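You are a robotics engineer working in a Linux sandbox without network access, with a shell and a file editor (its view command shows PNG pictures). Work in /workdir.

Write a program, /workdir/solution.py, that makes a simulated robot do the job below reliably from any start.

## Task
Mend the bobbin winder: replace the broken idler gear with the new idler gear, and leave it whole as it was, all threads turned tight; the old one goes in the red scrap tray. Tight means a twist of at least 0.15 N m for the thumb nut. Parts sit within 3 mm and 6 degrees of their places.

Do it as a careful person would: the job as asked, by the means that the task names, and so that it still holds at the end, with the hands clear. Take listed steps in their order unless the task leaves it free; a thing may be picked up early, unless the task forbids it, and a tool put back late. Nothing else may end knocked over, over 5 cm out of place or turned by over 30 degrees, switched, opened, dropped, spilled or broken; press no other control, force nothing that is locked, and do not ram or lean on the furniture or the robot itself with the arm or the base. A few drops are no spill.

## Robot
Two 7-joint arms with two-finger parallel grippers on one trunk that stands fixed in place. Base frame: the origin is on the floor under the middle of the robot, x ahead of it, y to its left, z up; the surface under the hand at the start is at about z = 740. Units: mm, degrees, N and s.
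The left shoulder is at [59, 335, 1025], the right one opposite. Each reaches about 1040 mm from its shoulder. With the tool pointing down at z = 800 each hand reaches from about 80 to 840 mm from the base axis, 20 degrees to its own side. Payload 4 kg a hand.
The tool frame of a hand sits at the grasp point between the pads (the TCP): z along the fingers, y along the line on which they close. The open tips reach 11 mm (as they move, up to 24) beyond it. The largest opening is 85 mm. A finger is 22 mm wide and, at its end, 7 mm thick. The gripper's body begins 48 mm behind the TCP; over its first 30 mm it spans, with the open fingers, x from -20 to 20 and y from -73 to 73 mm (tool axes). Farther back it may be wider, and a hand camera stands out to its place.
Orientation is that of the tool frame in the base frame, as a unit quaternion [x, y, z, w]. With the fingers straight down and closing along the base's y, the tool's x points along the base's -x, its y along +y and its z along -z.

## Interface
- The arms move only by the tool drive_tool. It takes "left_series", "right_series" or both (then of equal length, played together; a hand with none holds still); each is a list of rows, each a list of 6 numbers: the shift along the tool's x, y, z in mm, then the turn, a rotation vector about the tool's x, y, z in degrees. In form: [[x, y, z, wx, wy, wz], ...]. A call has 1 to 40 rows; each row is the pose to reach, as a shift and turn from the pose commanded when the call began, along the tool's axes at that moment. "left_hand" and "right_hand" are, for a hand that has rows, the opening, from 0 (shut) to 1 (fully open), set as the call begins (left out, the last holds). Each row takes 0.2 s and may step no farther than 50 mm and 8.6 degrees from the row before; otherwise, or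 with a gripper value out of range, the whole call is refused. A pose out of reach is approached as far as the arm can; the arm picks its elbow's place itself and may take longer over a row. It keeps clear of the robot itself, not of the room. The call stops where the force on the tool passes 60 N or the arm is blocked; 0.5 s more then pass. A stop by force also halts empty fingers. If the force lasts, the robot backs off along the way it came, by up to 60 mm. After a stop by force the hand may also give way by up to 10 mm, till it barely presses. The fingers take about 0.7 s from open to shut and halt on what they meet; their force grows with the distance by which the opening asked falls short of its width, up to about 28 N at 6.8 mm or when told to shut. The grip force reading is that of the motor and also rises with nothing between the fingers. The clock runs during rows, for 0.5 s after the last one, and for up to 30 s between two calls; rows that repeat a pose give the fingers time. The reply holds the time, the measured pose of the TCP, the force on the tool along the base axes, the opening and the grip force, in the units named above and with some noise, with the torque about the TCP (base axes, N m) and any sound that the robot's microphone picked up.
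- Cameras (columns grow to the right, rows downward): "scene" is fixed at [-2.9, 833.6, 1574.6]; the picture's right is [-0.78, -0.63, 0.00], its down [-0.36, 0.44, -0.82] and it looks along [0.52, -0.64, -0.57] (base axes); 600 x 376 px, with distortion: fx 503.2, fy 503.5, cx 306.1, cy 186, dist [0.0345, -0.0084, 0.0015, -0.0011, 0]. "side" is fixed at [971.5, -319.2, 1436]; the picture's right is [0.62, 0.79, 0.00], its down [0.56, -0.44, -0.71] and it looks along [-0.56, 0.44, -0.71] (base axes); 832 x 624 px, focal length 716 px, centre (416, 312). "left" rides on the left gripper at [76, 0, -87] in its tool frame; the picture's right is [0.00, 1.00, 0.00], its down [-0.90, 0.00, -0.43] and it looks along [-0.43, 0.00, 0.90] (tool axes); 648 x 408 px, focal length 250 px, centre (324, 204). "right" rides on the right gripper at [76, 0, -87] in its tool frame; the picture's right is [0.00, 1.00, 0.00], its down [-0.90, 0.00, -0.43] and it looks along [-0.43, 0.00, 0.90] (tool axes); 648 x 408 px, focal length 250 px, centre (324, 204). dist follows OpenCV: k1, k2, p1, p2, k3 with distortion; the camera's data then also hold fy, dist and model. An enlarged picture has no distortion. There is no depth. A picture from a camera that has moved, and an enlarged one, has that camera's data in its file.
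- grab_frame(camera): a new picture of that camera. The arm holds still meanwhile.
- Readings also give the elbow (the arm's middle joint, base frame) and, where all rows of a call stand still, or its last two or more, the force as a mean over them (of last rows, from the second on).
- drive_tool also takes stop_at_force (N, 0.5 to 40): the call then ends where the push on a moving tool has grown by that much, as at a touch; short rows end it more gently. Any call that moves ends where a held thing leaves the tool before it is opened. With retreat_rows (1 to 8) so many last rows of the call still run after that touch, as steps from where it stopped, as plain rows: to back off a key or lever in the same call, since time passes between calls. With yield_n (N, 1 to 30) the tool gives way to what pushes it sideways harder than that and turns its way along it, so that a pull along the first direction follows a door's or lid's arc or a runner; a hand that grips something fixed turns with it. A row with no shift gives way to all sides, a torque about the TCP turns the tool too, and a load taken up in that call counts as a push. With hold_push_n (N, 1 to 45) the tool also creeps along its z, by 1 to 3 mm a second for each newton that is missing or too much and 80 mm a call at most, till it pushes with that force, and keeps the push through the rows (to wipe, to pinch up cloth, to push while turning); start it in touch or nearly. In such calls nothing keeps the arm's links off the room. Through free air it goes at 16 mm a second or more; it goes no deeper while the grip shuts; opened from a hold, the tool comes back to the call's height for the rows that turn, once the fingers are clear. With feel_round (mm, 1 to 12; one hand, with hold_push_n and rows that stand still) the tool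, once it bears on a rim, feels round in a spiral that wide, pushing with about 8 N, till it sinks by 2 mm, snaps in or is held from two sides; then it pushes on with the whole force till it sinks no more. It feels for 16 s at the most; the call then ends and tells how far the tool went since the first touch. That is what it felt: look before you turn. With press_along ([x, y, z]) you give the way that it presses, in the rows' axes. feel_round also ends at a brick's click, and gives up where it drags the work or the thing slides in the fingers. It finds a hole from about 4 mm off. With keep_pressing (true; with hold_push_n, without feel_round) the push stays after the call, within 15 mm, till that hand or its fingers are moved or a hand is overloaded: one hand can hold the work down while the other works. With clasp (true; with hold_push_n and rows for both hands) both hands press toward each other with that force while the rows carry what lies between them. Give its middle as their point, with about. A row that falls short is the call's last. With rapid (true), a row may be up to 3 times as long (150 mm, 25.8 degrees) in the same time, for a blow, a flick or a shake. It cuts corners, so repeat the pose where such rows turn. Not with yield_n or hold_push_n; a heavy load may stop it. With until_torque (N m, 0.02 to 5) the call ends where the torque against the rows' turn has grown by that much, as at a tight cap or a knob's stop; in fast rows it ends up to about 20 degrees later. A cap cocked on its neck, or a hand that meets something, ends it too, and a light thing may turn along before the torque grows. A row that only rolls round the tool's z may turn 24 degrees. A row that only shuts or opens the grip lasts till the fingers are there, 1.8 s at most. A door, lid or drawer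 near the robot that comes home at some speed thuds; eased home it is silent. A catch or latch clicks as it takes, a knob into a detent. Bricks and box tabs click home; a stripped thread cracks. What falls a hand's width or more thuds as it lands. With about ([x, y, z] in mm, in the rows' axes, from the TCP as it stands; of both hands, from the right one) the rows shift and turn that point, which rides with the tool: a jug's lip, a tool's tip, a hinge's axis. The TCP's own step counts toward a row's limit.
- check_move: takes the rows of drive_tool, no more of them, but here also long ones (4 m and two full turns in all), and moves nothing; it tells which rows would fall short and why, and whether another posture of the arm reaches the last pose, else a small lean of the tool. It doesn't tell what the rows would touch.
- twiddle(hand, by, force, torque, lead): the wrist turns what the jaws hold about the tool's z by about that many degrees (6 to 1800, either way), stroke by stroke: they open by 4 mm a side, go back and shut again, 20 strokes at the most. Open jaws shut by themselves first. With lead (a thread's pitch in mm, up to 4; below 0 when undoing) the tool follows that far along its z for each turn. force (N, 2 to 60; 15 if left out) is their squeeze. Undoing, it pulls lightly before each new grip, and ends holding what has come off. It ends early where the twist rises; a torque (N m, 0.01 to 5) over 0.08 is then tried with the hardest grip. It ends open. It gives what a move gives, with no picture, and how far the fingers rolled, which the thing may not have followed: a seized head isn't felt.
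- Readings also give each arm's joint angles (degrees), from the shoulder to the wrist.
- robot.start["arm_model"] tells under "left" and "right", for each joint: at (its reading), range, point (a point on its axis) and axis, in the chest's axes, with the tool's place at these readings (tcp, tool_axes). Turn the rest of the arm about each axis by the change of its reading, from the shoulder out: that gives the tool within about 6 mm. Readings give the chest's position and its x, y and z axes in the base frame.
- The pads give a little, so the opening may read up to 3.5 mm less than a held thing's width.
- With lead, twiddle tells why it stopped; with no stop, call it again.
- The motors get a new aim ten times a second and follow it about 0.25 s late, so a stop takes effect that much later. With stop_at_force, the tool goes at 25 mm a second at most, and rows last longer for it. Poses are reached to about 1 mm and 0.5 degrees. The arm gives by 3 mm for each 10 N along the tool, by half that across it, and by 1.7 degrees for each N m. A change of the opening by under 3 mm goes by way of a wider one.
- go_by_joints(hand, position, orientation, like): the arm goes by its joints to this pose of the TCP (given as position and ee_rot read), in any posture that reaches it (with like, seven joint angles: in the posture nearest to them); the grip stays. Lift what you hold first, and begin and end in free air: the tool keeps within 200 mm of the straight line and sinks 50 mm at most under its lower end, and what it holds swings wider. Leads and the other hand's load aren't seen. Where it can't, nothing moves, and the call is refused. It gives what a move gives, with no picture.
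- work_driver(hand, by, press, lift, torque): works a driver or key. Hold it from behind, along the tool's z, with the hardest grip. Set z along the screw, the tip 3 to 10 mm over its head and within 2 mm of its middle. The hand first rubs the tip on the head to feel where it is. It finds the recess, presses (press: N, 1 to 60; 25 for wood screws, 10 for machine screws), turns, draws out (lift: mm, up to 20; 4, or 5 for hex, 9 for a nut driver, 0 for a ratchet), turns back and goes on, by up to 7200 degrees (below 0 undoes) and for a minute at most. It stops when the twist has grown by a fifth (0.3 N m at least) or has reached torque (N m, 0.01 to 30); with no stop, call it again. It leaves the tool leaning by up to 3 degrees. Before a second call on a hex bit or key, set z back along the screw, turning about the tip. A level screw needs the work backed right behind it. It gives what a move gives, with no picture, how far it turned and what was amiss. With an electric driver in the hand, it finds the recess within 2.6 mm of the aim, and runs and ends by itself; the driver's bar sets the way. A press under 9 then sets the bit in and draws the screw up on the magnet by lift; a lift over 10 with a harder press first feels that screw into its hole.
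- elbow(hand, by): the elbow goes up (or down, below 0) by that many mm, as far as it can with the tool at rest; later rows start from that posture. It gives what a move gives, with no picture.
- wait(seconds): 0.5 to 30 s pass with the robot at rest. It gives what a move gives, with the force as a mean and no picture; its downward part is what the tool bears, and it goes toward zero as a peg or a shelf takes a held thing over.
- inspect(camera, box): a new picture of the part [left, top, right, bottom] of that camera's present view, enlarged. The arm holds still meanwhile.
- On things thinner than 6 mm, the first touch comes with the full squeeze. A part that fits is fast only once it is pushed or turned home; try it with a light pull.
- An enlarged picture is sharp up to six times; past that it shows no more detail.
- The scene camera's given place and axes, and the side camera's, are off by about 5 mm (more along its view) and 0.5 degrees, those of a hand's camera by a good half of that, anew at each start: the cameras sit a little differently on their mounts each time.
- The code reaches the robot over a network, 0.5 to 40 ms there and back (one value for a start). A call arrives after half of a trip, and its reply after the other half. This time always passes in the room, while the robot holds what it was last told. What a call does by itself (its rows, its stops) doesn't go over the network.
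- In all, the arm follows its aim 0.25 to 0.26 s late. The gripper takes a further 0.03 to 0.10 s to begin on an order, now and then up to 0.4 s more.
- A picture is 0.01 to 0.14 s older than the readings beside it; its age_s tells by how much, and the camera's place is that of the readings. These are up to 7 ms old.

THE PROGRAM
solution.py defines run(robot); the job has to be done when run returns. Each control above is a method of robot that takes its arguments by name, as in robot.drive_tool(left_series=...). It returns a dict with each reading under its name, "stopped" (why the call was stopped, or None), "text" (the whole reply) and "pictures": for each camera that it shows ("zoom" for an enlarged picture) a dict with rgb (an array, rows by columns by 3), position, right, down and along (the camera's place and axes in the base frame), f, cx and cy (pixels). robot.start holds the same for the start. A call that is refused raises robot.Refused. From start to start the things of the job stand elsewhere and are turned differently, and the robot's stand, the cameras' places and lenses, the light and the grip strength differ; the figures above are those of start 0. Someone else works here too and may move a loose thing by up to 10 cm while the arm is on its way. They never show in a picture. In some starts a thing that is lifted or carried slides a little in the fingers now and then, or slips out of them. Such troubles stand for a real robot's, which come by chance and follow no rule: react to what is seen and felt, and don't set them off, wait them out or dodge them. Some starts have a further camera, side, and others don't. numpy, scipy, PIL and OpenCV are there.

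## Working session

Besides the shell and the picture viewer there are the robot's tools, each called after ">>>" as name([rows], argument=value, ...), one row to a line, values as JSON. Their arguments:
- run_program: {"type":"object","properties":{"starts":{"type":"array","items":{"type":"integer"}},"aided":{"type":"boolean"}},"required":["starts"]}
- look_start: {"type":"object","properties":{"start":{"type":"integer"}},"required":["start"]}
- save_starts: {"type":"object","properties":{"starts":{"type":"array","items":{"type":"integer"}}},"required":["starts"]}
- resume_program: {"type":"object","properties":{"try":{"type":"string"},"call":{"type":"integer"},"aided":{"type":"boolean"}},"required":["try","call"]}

Start 0 reads:
time: 0.0
left_position: [486.6, 242.3, 1012.8]
left_ee_rot: [0.0, 1.0, 0.0, 0.0]
left_contact_force: [0.0, 0.8, 0.3]
left_wrist_torque: [0.03, 0.02, -0.01]
left_opening: 85.2
left_grasp_force: 0.0
left_joint angles: [-9.7, 22.0, -30.4, 88.7, 11.5, 72.4, 157.6]
left_elbow: [211.6, 359.6, 1415.9]
right_position: [446.4, -110.3, 1048.3]
right_ee_rot: [0.0, 1.0, 0.0, 0.0]
right_contact_force: [0.2, 0.6, 0.2]
right_wrist_torque: [-0.03, 0.02, -0.02]
right_opening: 85.1
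right_grasp_force: 0.0
right_joint angles: [7.7, 22.2, -32.4, 82.1, 11.9, 79.1, 139.7]
right_elbow: [215.4, -315.0, 1416.4]
chest position: [-0.1, 0.2, 1024.9]
chest axes: [[1.0, 0.0004, 0.0], [-0.0004, 1.0, 0.0], [0.0, 0.0, 1.0]]
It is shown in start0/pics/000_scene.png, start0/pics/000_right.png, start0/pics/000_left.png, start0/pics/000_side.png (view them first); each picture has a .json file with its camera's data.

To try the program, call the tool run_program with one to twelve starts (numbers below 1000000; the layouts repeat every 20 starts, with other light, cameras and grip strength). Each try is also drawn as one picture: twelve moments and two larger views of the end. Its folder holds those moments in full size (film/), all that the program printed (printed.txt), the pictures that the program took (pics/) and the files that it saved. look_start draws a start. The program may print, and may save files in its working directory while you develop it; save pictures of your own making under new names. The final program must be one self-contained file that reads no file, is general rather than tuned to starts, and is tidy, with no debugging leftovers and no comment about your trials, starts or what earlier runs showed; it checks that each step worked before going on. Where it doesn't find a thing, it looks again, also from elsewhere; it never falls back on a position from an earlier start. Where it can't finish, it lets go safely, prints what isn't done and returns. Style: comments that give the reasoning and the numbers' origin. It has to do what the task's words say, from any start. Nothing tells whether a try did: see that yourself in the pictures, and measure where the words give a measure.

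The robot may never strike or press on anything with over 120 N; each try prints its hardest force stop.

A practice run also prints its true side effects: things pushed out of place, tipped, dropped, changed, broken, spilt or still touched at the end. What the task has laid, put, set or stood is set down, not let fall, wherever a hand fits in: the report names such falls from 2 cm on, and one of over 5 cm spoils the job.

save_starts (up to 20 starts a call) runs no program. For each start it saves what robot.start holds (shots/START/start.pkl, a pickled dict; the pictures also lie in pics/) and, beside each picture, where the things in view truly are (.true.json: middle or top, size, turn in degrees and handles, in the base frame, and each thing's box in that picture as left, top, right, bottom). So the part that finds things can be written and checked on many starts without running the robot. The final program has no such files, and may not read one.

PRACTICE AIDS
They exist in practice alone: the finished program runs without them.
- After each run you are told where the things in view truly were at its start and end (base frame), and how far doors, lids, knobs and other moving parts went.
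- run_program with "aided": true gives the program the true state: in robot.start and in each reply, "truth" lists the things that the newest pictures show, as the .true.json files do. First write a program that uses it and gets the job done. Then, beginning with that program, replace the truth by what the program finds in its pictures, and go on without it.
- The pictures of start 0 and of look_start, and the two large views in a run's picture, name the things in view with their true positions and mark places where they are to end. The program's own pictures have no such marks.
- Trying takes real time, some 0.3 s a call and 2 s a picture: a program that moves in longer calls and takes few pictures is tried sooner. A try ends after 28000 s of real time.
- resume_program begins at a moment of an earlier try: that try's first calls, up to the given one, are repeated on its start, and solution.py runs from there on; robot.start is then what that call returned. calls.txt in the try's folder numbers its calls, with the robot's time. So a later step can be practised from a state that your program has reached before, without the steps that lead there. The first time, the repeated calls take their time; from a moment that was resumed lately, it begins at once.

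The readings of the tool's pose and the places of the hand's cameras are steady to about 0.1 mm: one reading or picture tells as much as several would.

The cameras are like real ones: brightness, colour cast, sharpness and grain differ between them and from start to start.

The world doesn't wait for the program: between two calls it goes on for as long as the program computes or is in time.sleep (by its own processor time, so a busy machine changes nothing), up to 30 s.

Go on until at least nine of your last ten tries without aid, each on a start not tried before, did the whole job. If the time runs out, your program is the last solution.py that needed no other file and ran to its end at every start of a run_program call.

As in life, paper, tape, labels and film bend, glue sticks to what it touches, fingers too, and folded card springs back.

```bash
cd /workdir; ls -laR . | head -50; for f in start0/pics/*.json; do echo $f; cat $f; echo; done; nproc; free -g; python3 -c "import cv2, scipy, numpy; print(cv2.__version__, scipy.__version__, numpy.__version__)"
```

```text
.:
total 16
drwxr-xr-x  4 agent agent 4096 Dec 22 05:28 .
drwxr-xr-x 22 root  root  4096 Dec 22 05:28 ..
drwxr-xr-x  2 agent agent 4096 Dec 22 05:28 pics
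drwxr-xr-x  3 agent agent 4096 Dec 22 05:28 start0

./pics:
total 8
drwxr-xr-x 2 agent agent 4096 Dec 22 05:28 .
drwxr-xr-x 4 agent agent 4096 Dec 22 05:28 ..

./start0:
total 12
drwxr-xr-x 3 agent agent 4096 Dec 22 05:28 .
drwxr-xr-x 4 agent agent 4096 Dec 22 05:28 ..
drwxr-xr-x 2 agent agent 4096 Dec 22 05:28 pics

./start0/pics:
total 1668
drwxr-xr-x 2 agent agent   4096 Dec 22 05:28 .
drwxr-xr-x 3 agent agent   4096 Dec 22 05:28 ..
-rw-r--r-- 1 agent agent    192 Jan  1  1970 000_left.json
-rw-r--r-- 1 agent agent 332159 Jan  1  1970 000_left.png
-rw-r--r-- 1 agent agent    193 Jan  1  1970 000_right.json
-rw-r--r-- 1 agent agent 333643 Jan  1  1970 000_right.png
-rw-r--r-- 1 agent agent    273 Jan  1  1970 000_scene.json
-rw-r--r-- 1 agent agent 296417 Jan  1  1970 000_scene.png
-rw-r--r-- 1 agent agent    195 Jan  1  1970 000_side.json
-rw-r--r-- 1 agent agent 708914 Jan  1  1970 000_side.png
start0/pics/000_left.json
{"position": [410.1, 242.5, 1100.9], "right": [-0.001, 1.0, -0.0004], "down": [0.9022, 0.0011, 0.4314], "along": [0.4314, 0.0001, -0.9022], "f": 249.7, "cx": 324.0, "cy": 204.0, "age_s": 0.03}
start0/pics/000_right.json
{"position": [370.0, -111.1, 1133.9], "right": [-0.0009, 1.0, -0.0007], "down": [0.902, 0.001, 0.4316], "along": [0.4316, -0.0003, -0.902], "f": 249.7, "cx": 324.0, "cy": 204.0, "age_s": 0.045}
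start0/pics/000_scene.json
{"position": [-2.9, 833.6, 1574.6], "right": [-0.776, -0.6307, 0.0], "down": [-0.3584, 0.4409, -0.8229], "along": [0.519, -0.6386, -0.5682], "f": 503.2, "cx": 306.1, "cy": 186.0, "fy": 503.5, "dist": [0.0345, -0.0084, 0.0015, -0.0011, 0], "model": "radial", "age_s": 0.087}
start0/pics/000_side.json
{"position": [971.5, -319.2, 1436.0], "right": [0.6168, 0.7871, 0.0], "down": [0.5576, -0.437, -0.7058], "along": [-0.5555, 0.4353, -0.7084], "f": 716.1, "cx": 416.0, "cy": 312.0, "age_s": 0.105}
2
               total        used        free      shared  buff/cache   available
Mem:               3           0           3           0           0           3
Swap:              0           0           0
4.12.0 1.16.1 2.3.5
```

View /workdir/start0/pics/000_scene.png

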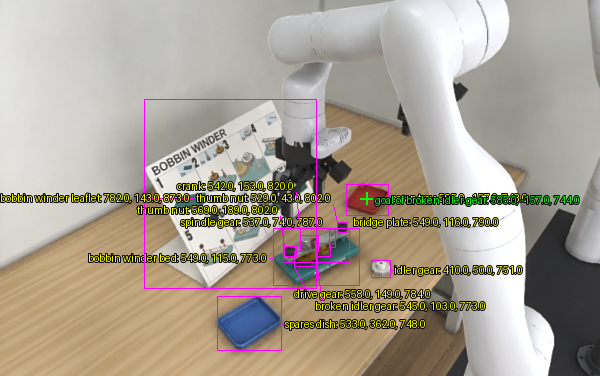

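View /workdir/start0/pics/000_side.png

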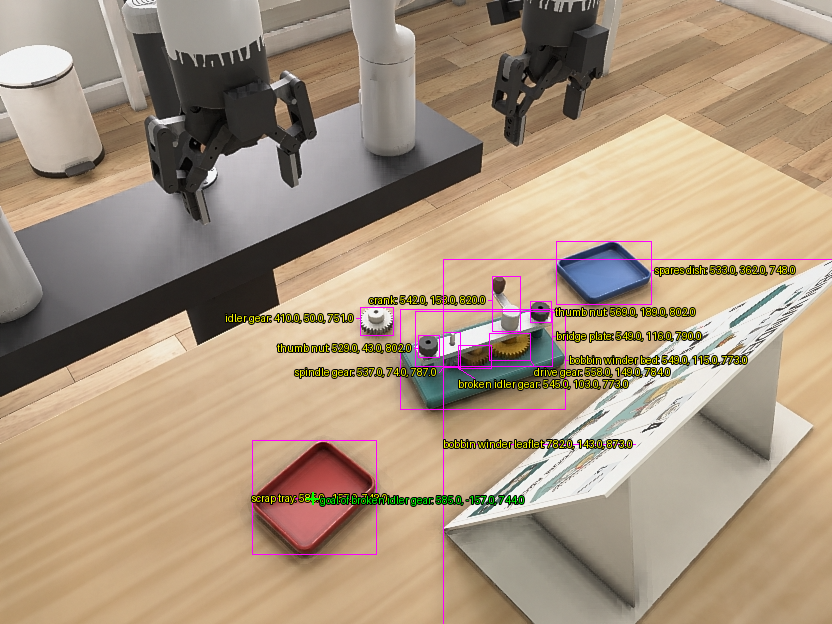

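View /workdir/start0/pics/000_left.png

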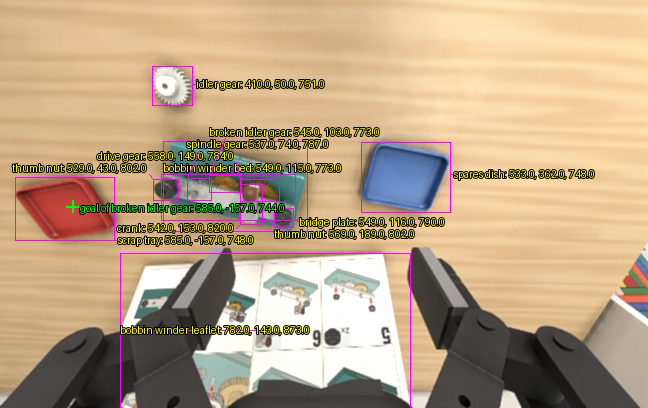

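View /workdir/start0/pics/000_right.png

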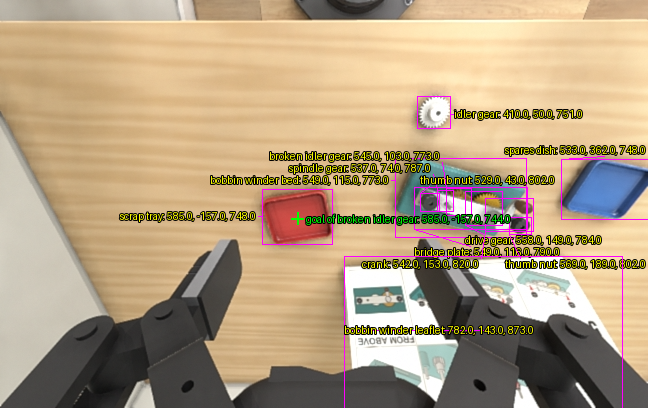

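>>> save_starts(starts=[0,1,2,3,4,5,6,7,8,9,10,11,12,13,14,15,16,17,18,19])

```text
shots/0: start.pkl, pics/000_scene.true.json, pics/000_right.true.json, pics/000_left.true.json, pics/000_side.true.json
shots/1: start.pkl, pics/000_scene.true.json, pics/000_right.true.json, pics/000_left.true.json, pics/000_side.true.json
shots/2: start.pkl, pics/000_scene.true.json, pics/000_right.true.json, pics/000_left.true.json, pics/000_side.true.json
shots/3: start.pkl, pics/000_scene.true.json, pics/000_right.true.json, pics/000_left.true.json, pics/000_side.true.json
shots/4: start.pkl, pics/000_scene.true.json, pics/000_right.true.json, pics/000_left.true.json, pics/000_side.true.json
shots/5: start.pkl, pics/000_scene.true.json, pics/000_right.true.json, pics/000_left.true.json, pics/000_side.true.json
shots/6: start.pkl, pics/000_scene.true.json, pics/000_right.true.json, pics/000_left.true.json, pics/000_side.true.json
shots/7: start.pkl, pics/000_scene.true.json, pics/000_right.true.json, pics/000_left.true.json, pics/000_side.true.json
shots/8: start.pkl, pics/000_scene.true.json, pics/000_right.true.json, pics/000_left.true.json, pics/000_side.true.json
shots/9: start.pkl, pics/000_scene.true.json, pics/000_right.true.json, pics/000_left.true.json, pics/000_side.true.json
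shots/10: start.pkl, pics/000_scene.true.json, pics/000_right.true.json, pics/000_left.true.json, pics/000_side.true.json
shots/11: start.pkl, pics/000_scene.true.json, pics/000_right.true.json, pics/000_left.true.json, pics/000_side.true.json
shots/12: start.pkl, pics/000_scene.true.json, pics/000_right.true.json, pics/000_left.true.json, pics/000_side.true.json
shots/13: start.pkl, pics/000_scene.true.json, pics/000_right.true.json, pics/000_left.true.json, pics/000_side.true.json
shots/14: start.pkl, pics/000_scene.true.json, pics/000_right.true.json, pics/000_left.true.json, pics/000_side.true.json
shots/15: start.pkl, pics/000_scene.true.json, pics/000_right.true.json, pics/000_left.true.json, pics/000_side.true.json
shots/16: start.pkl, pics/000_scene.true.json, pics/000_right.true.json, pics/000_left.true.json, pics/000_side.true.json
shots/17: start.pkl, pics/000_scene.true.json, pics/000_right.true.json, pics/000_left.true.json, pics/000_side.true.json
shots/18: start.pkl, pics/000_scene.true.json, pics/000_right.true.json, pics/000_left.true.json, pics/000_side.true.json
shots/19: start.pkl, pics/000_scene.true.json, pics/000_right.true.json, pics/000_left.true.json, pics/000_side.true.json
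```

```bash
cd /workdir; ls shots/0 shots/0/pics; cat shots/0/pics/000_side.true.json; python3 -c "
import pickle
s=pickle.load(open('shots/0/start.pkl','rb'))
for k,v in s.items():
    if k=='pictures':
        for c,p in v.items(): print(c,{a:(b.shape if a=='rgb' else b) for a,b in p.items()})
    else: print(k,repr(v))
"
```

```text
shots/0:
pics
start.pkl

shots/0/pics:
000_left.json
000_left.png
000_left.true.json
000_right.json
000_right.png
000_right.true.json
000_scene.json
000_scene.png
000_scene.true.json
000_side.json
000_side.png
000_side.true.json
{"time_s": 0.0, "things": [{"name": "bobbin winder bed", "centre": [549.0, 115.0, 773.0], "size": [190.0, 96.0, 66.0], "yaw": -105.0, "tilt": 0, "foot_top_z": [740.0, 806.0], "box": [400, 309, 565, 409]}, {"name": "drive gear", "centre": [558.0, 149.0, 784.0], "size": [53.0, 53.0, 44.0], "yaw": -105.0, "tilt": 0, "foot_top_z": [762.0, 805.0], "box": [489, 333, 530, 360]}, {"name": "spindle gear", "centre": [537.0, 74.0, 787.0], "size": [17.0, 17.0, 50.0], "yaw": -105.0, "tilt": 0, "foot_top_z": [762.0, 812.0], "box": [443, 332, 460, 367]}, {"name": "idler gear", "centre": [410.0, 50.0, 751.0], "size": [41.0, 41.0, 22.0], "yaw": -7.0, "tilt": 0, "foot_top_z": [740.0, 762.0], "box": [360, 307, 393, 335]}, {"name": "bridge plate", "centre": [549.0, 116.0, 790.0], "size": [176.0, 26.0, 8.0], "yaw": -105.0, "tilt": 0, "foot_top_z": [786.0, 794.0], "box": [415, 311, 552, 366]}, {"name": "thumb nut", "centre": [569.0, 189.0, 802.0], "size": [24.0, 24.0, 16.0], "yaw": -105.0, "tilt": 0, "foot_top_z": [794.0, 810.0], "box": [530, 301, 551, 322]}, {"name": "thumb nut", "centre": [529.0, 43.0, 802.0], "size": [24.0, 24.0, 16.0], "yaw": -105.0, "tilt": 0, "foot_top_z": [794.0, 810.0], "box": [418, 335, 439, 357]}, {"name": "crank",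 "centre": [542.0, 153.0, 820.0], "size": [22.0, 55.0, 47.0], "yaw": -105.0, "tilt": 0, "foot_top_z": [796.0, 843.0], "box": [492, 276, 520, 331]}, {"name": "broken idler gear", "centre": [545.0, 103.0, 773.0], "size": [41.0, 41.0, 22.0], "yaw": -105.0, "tilt": 0, "foot_top_z": [762.0, 784.0], "box": [458, 345, 491, 368]}, {"name": "red scrap tray", "top": [585.0, -157.0, 744.0], "size": [100.0, 80.0], "yaw": 100.0}, {"name": "spares dish", "centre": [533.0, 362.0, 748.0], "size": [110.0, 90.0, 16.0], "yaw": -101.0, "tilt": 0, "foot_top_z": [740.0, 756.0], "box": [556, 241, 651, 304]}, {"name": "scrap tray", "centre": [585.0, -157.0, 748.0], "size": [110.0, 90.0, 16.0], "yaw": -80.0, "tilt": 0, "foot_top_z": [740.0, 756.0], "box": [252, 440, 376, 554]}, {"name": "bobbin winder leaflet", "centre": [782.0, 143.0, 873.0], "size": [420.0, 193.0, 265.0], "yaw": -86.0, "tilt": 0, "foot_top_z": [740.0, 1005.0], "box": [443, 259, 832, 624]}]}stopped None
text 'time: 0.0\nleft_position: [486.6, 242.3, 1012.8]\nleft_ee_rot: [0.0, 1.0, 0.0, 0.0]\nleft_contact_force: [0.0, 0.8, 0.3]\nleft_wrist_torque: [0.03, 0.02, -0.01]\nleft_opening: 85.2\nleft_grasp_force: 0.0\nleft_joint angles: [-9.7, 22.0, -30.4, 88.7, 11.5, 72.4, 157.6]\nleft_elbow: [211.6, 359.6, 1415.9]\nright_position: [446.4, -110.3, 1048.3]\nright_ee_rot: [0.0, 1.0, 0.0, 0.0]\nright_contact_force: [0.2, 0.6, 0.2]\nright_wrist_torque: [-0.03, 0.02, -0.02]\nright_opening: 85.1\nright_grasp_force: 0.0\nright_joint angles: [7.7, 22.2, -32.4, 82.1, 11.9, 79.1, 139.7]\nright_elbow: [215.4, -315.0, 1416.4]\nchest position: [-0.1, 0.2, 1024.9]\nchest axes: [[1.0, 0.0004, 0.0], [-0.0004, 1.0, 0.0], [0.0, 0.0, 1.0]]'
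time 0.0
left_position [486.6, 242.3, 1012.8]
left_ee_rot [0.0, 1.0, 0.0, 0.0]
left_contact_force [0.0, 0.8, 0.3]
left_wrist_torque [0.03, 0.02, -0.01]
left_opening 85.2
left_grasp_force 0.0
left_joint angles [-9.7, 22.0, -30.4, 88.7, 11.5, 72.4, 157.6]
left_elbow [211.6, 359.6, 1415.9]
right_position [446.4, -110.3, 1048.3]
right_ee_rot [0.0, 1.0, 0.0, 0.0]
right_contact_force [0.2, 0.6, 0.2]
right_wrist_torque [-0.03, 0.02, -0.02]
right_opening 85.1
right_grasp_force 0.0
right_joint angles [7.7, 22.2, -32.4, 82.1, 11.9, 79.1, 139.7]
right_elbow [215.4, -315.0, 1416.4]
chest position [-0.1, 0.2, 1024.9]
chest axes [[1.0, 0.0004, 0.0], [-0.0004, 1.0, 0.0], [0.0, 0.0, 1.0]]
scene {'position': array([  -2.9,  833.6, 1574.6]), 'right': array([-0.776 , -0.6307,  0.    ]), 'down': array([-0.3584,  0.4409, -0.8229]), 'along': array([ 0.519 , -0.6386, -0.5682]), 'f': 503.2, 'cx': 306.1, 'cy': 186.0, 'fy': 503.5, 'dist': array([ 0.0345, -0.0084,  0.0015, -0.0011,  0.    ]), 'model': 'radial', 'age_s': 0.087, 'rgb': (376, 600, 3)}
right {'position': array([ 370. , -111.1, 1133.9]), 'right': array([-9.e-04,  1.e+00, -7.e-04]), 'down': array([0.902 , 0.001 , 0.4316]), 'along': array([ 4.316e-01, -3.000e-04, -9.020e-01]), 'f': 249.7, 'cx': 324.0, 'cy': 204.0, 'age_s': 0.045, 'rgb': (408, 648, 3)}
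left {'position': array([ 410.1,  242.5, 1100.9]), 'right': array([-1.e-03,  1.e+00, -4.e-04]), 'down': array([0.9022, 0.0011, 0.4314]), 'along': array([ 4.314e-01,  1.000e-04, -9.022e-01]), 'f': 249.7, 'cx': 324.0, 'cy': 204.0, 'age_s': 0.03, 'rgb': (408, 648, 3)}
side {'position': array([ 971.5, -319.2, 1436. ]), 'right': array([0.6168, 0.7871, 0.    ]), 'down': array([ 0.5576, -0.437 , -0.7058]), 'along': array([-0.5555,  0.4353, -0.7084]), 'f': 716.1, 'cx': 416.0, 'cy': 312.0, 'age_s': 0.105, 'rgb': (624, 832, 3)}
arm_model {'left': {'at': [-9.69, 22.03, -30.4, 88.68, 11.48, 72.42, 157.61], 'range': [[-175.0, 175.0], [-126.0, 126.0], [-175.0, 175.0], [2.0, 145.0], [-175.0, 175.0], [-117.0, 117.0], [-175.0, 175.0]], 'point': [[60.0, 330.0, -128.4], [59.1, 335.3, 0.0], [135.8, 354.9, 195.0], [211.5, 362.2, 391.3], [393.3, 280.7, 329.5], [486.6, 242.1, 297.5], [486.5, 242.0, 130.1]], 'axis': [[0.0, 0.0, -1.0], [-0.1683, 0.9857, 0.0], [0.3697, 0.0631, 0.927], [0.3172, 0.9292, -0.1898], [0.8816, -0.3626, -0.302], [0.3804, 0.9248, 0.0001], [0.0, 0.0001, -1.0]], 'slides': [False, False, False, False, False, False, False], 'tcp': [486.5, 242.0, -12.0], 'tool_axes': [[-1.0, -0.0004, 0.0], [-0.0004, 1.0, 0.0001], [0.0, 0.0001, -1.0]]}, 'right': {'at': [7.65, 22.18, -32.39, 82.12, 11.89, 79.11, 139.66], 'range': [[-175.0, 175.0], [-126.0, 126.0], [-175.0, 175.0], [2.0, 145.0], [-175.0, 175.0], [-117.0, 117.0], [-175.0, 175.0]], 'point': [[60.0, -330.0, -128.4], [60.7, -335.3, 0.0], [140.3, -331.1, 194.8], [215.1, -315.6, 390.9], [367.3, -178.1, 352.9], [446.4, -110.6, 332.9], [446.3, -110.5, 165.4]], 'axis': [[0.0, 0.0, 1.0], [-0.1332, 0.9911, 0.0], [-0.3741, -0.0503, -0.926], [-0.6041, 0.7708, 0.2022], [-0.7483, -0.636, 0.1888], [-0.6476, 0.762, -0.0001], [-0.0001, 0.0, 1.0]],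 'slides': [False, False, False, False, False, False, False], 'tcp': [446.3, -110.5, 23.4], 'tool_axes': [[-1.0, -0.0003, -0.0001], [-0.0003, 1.0, 0.0], [0.0001, 0.0, -1.0]]}}
```

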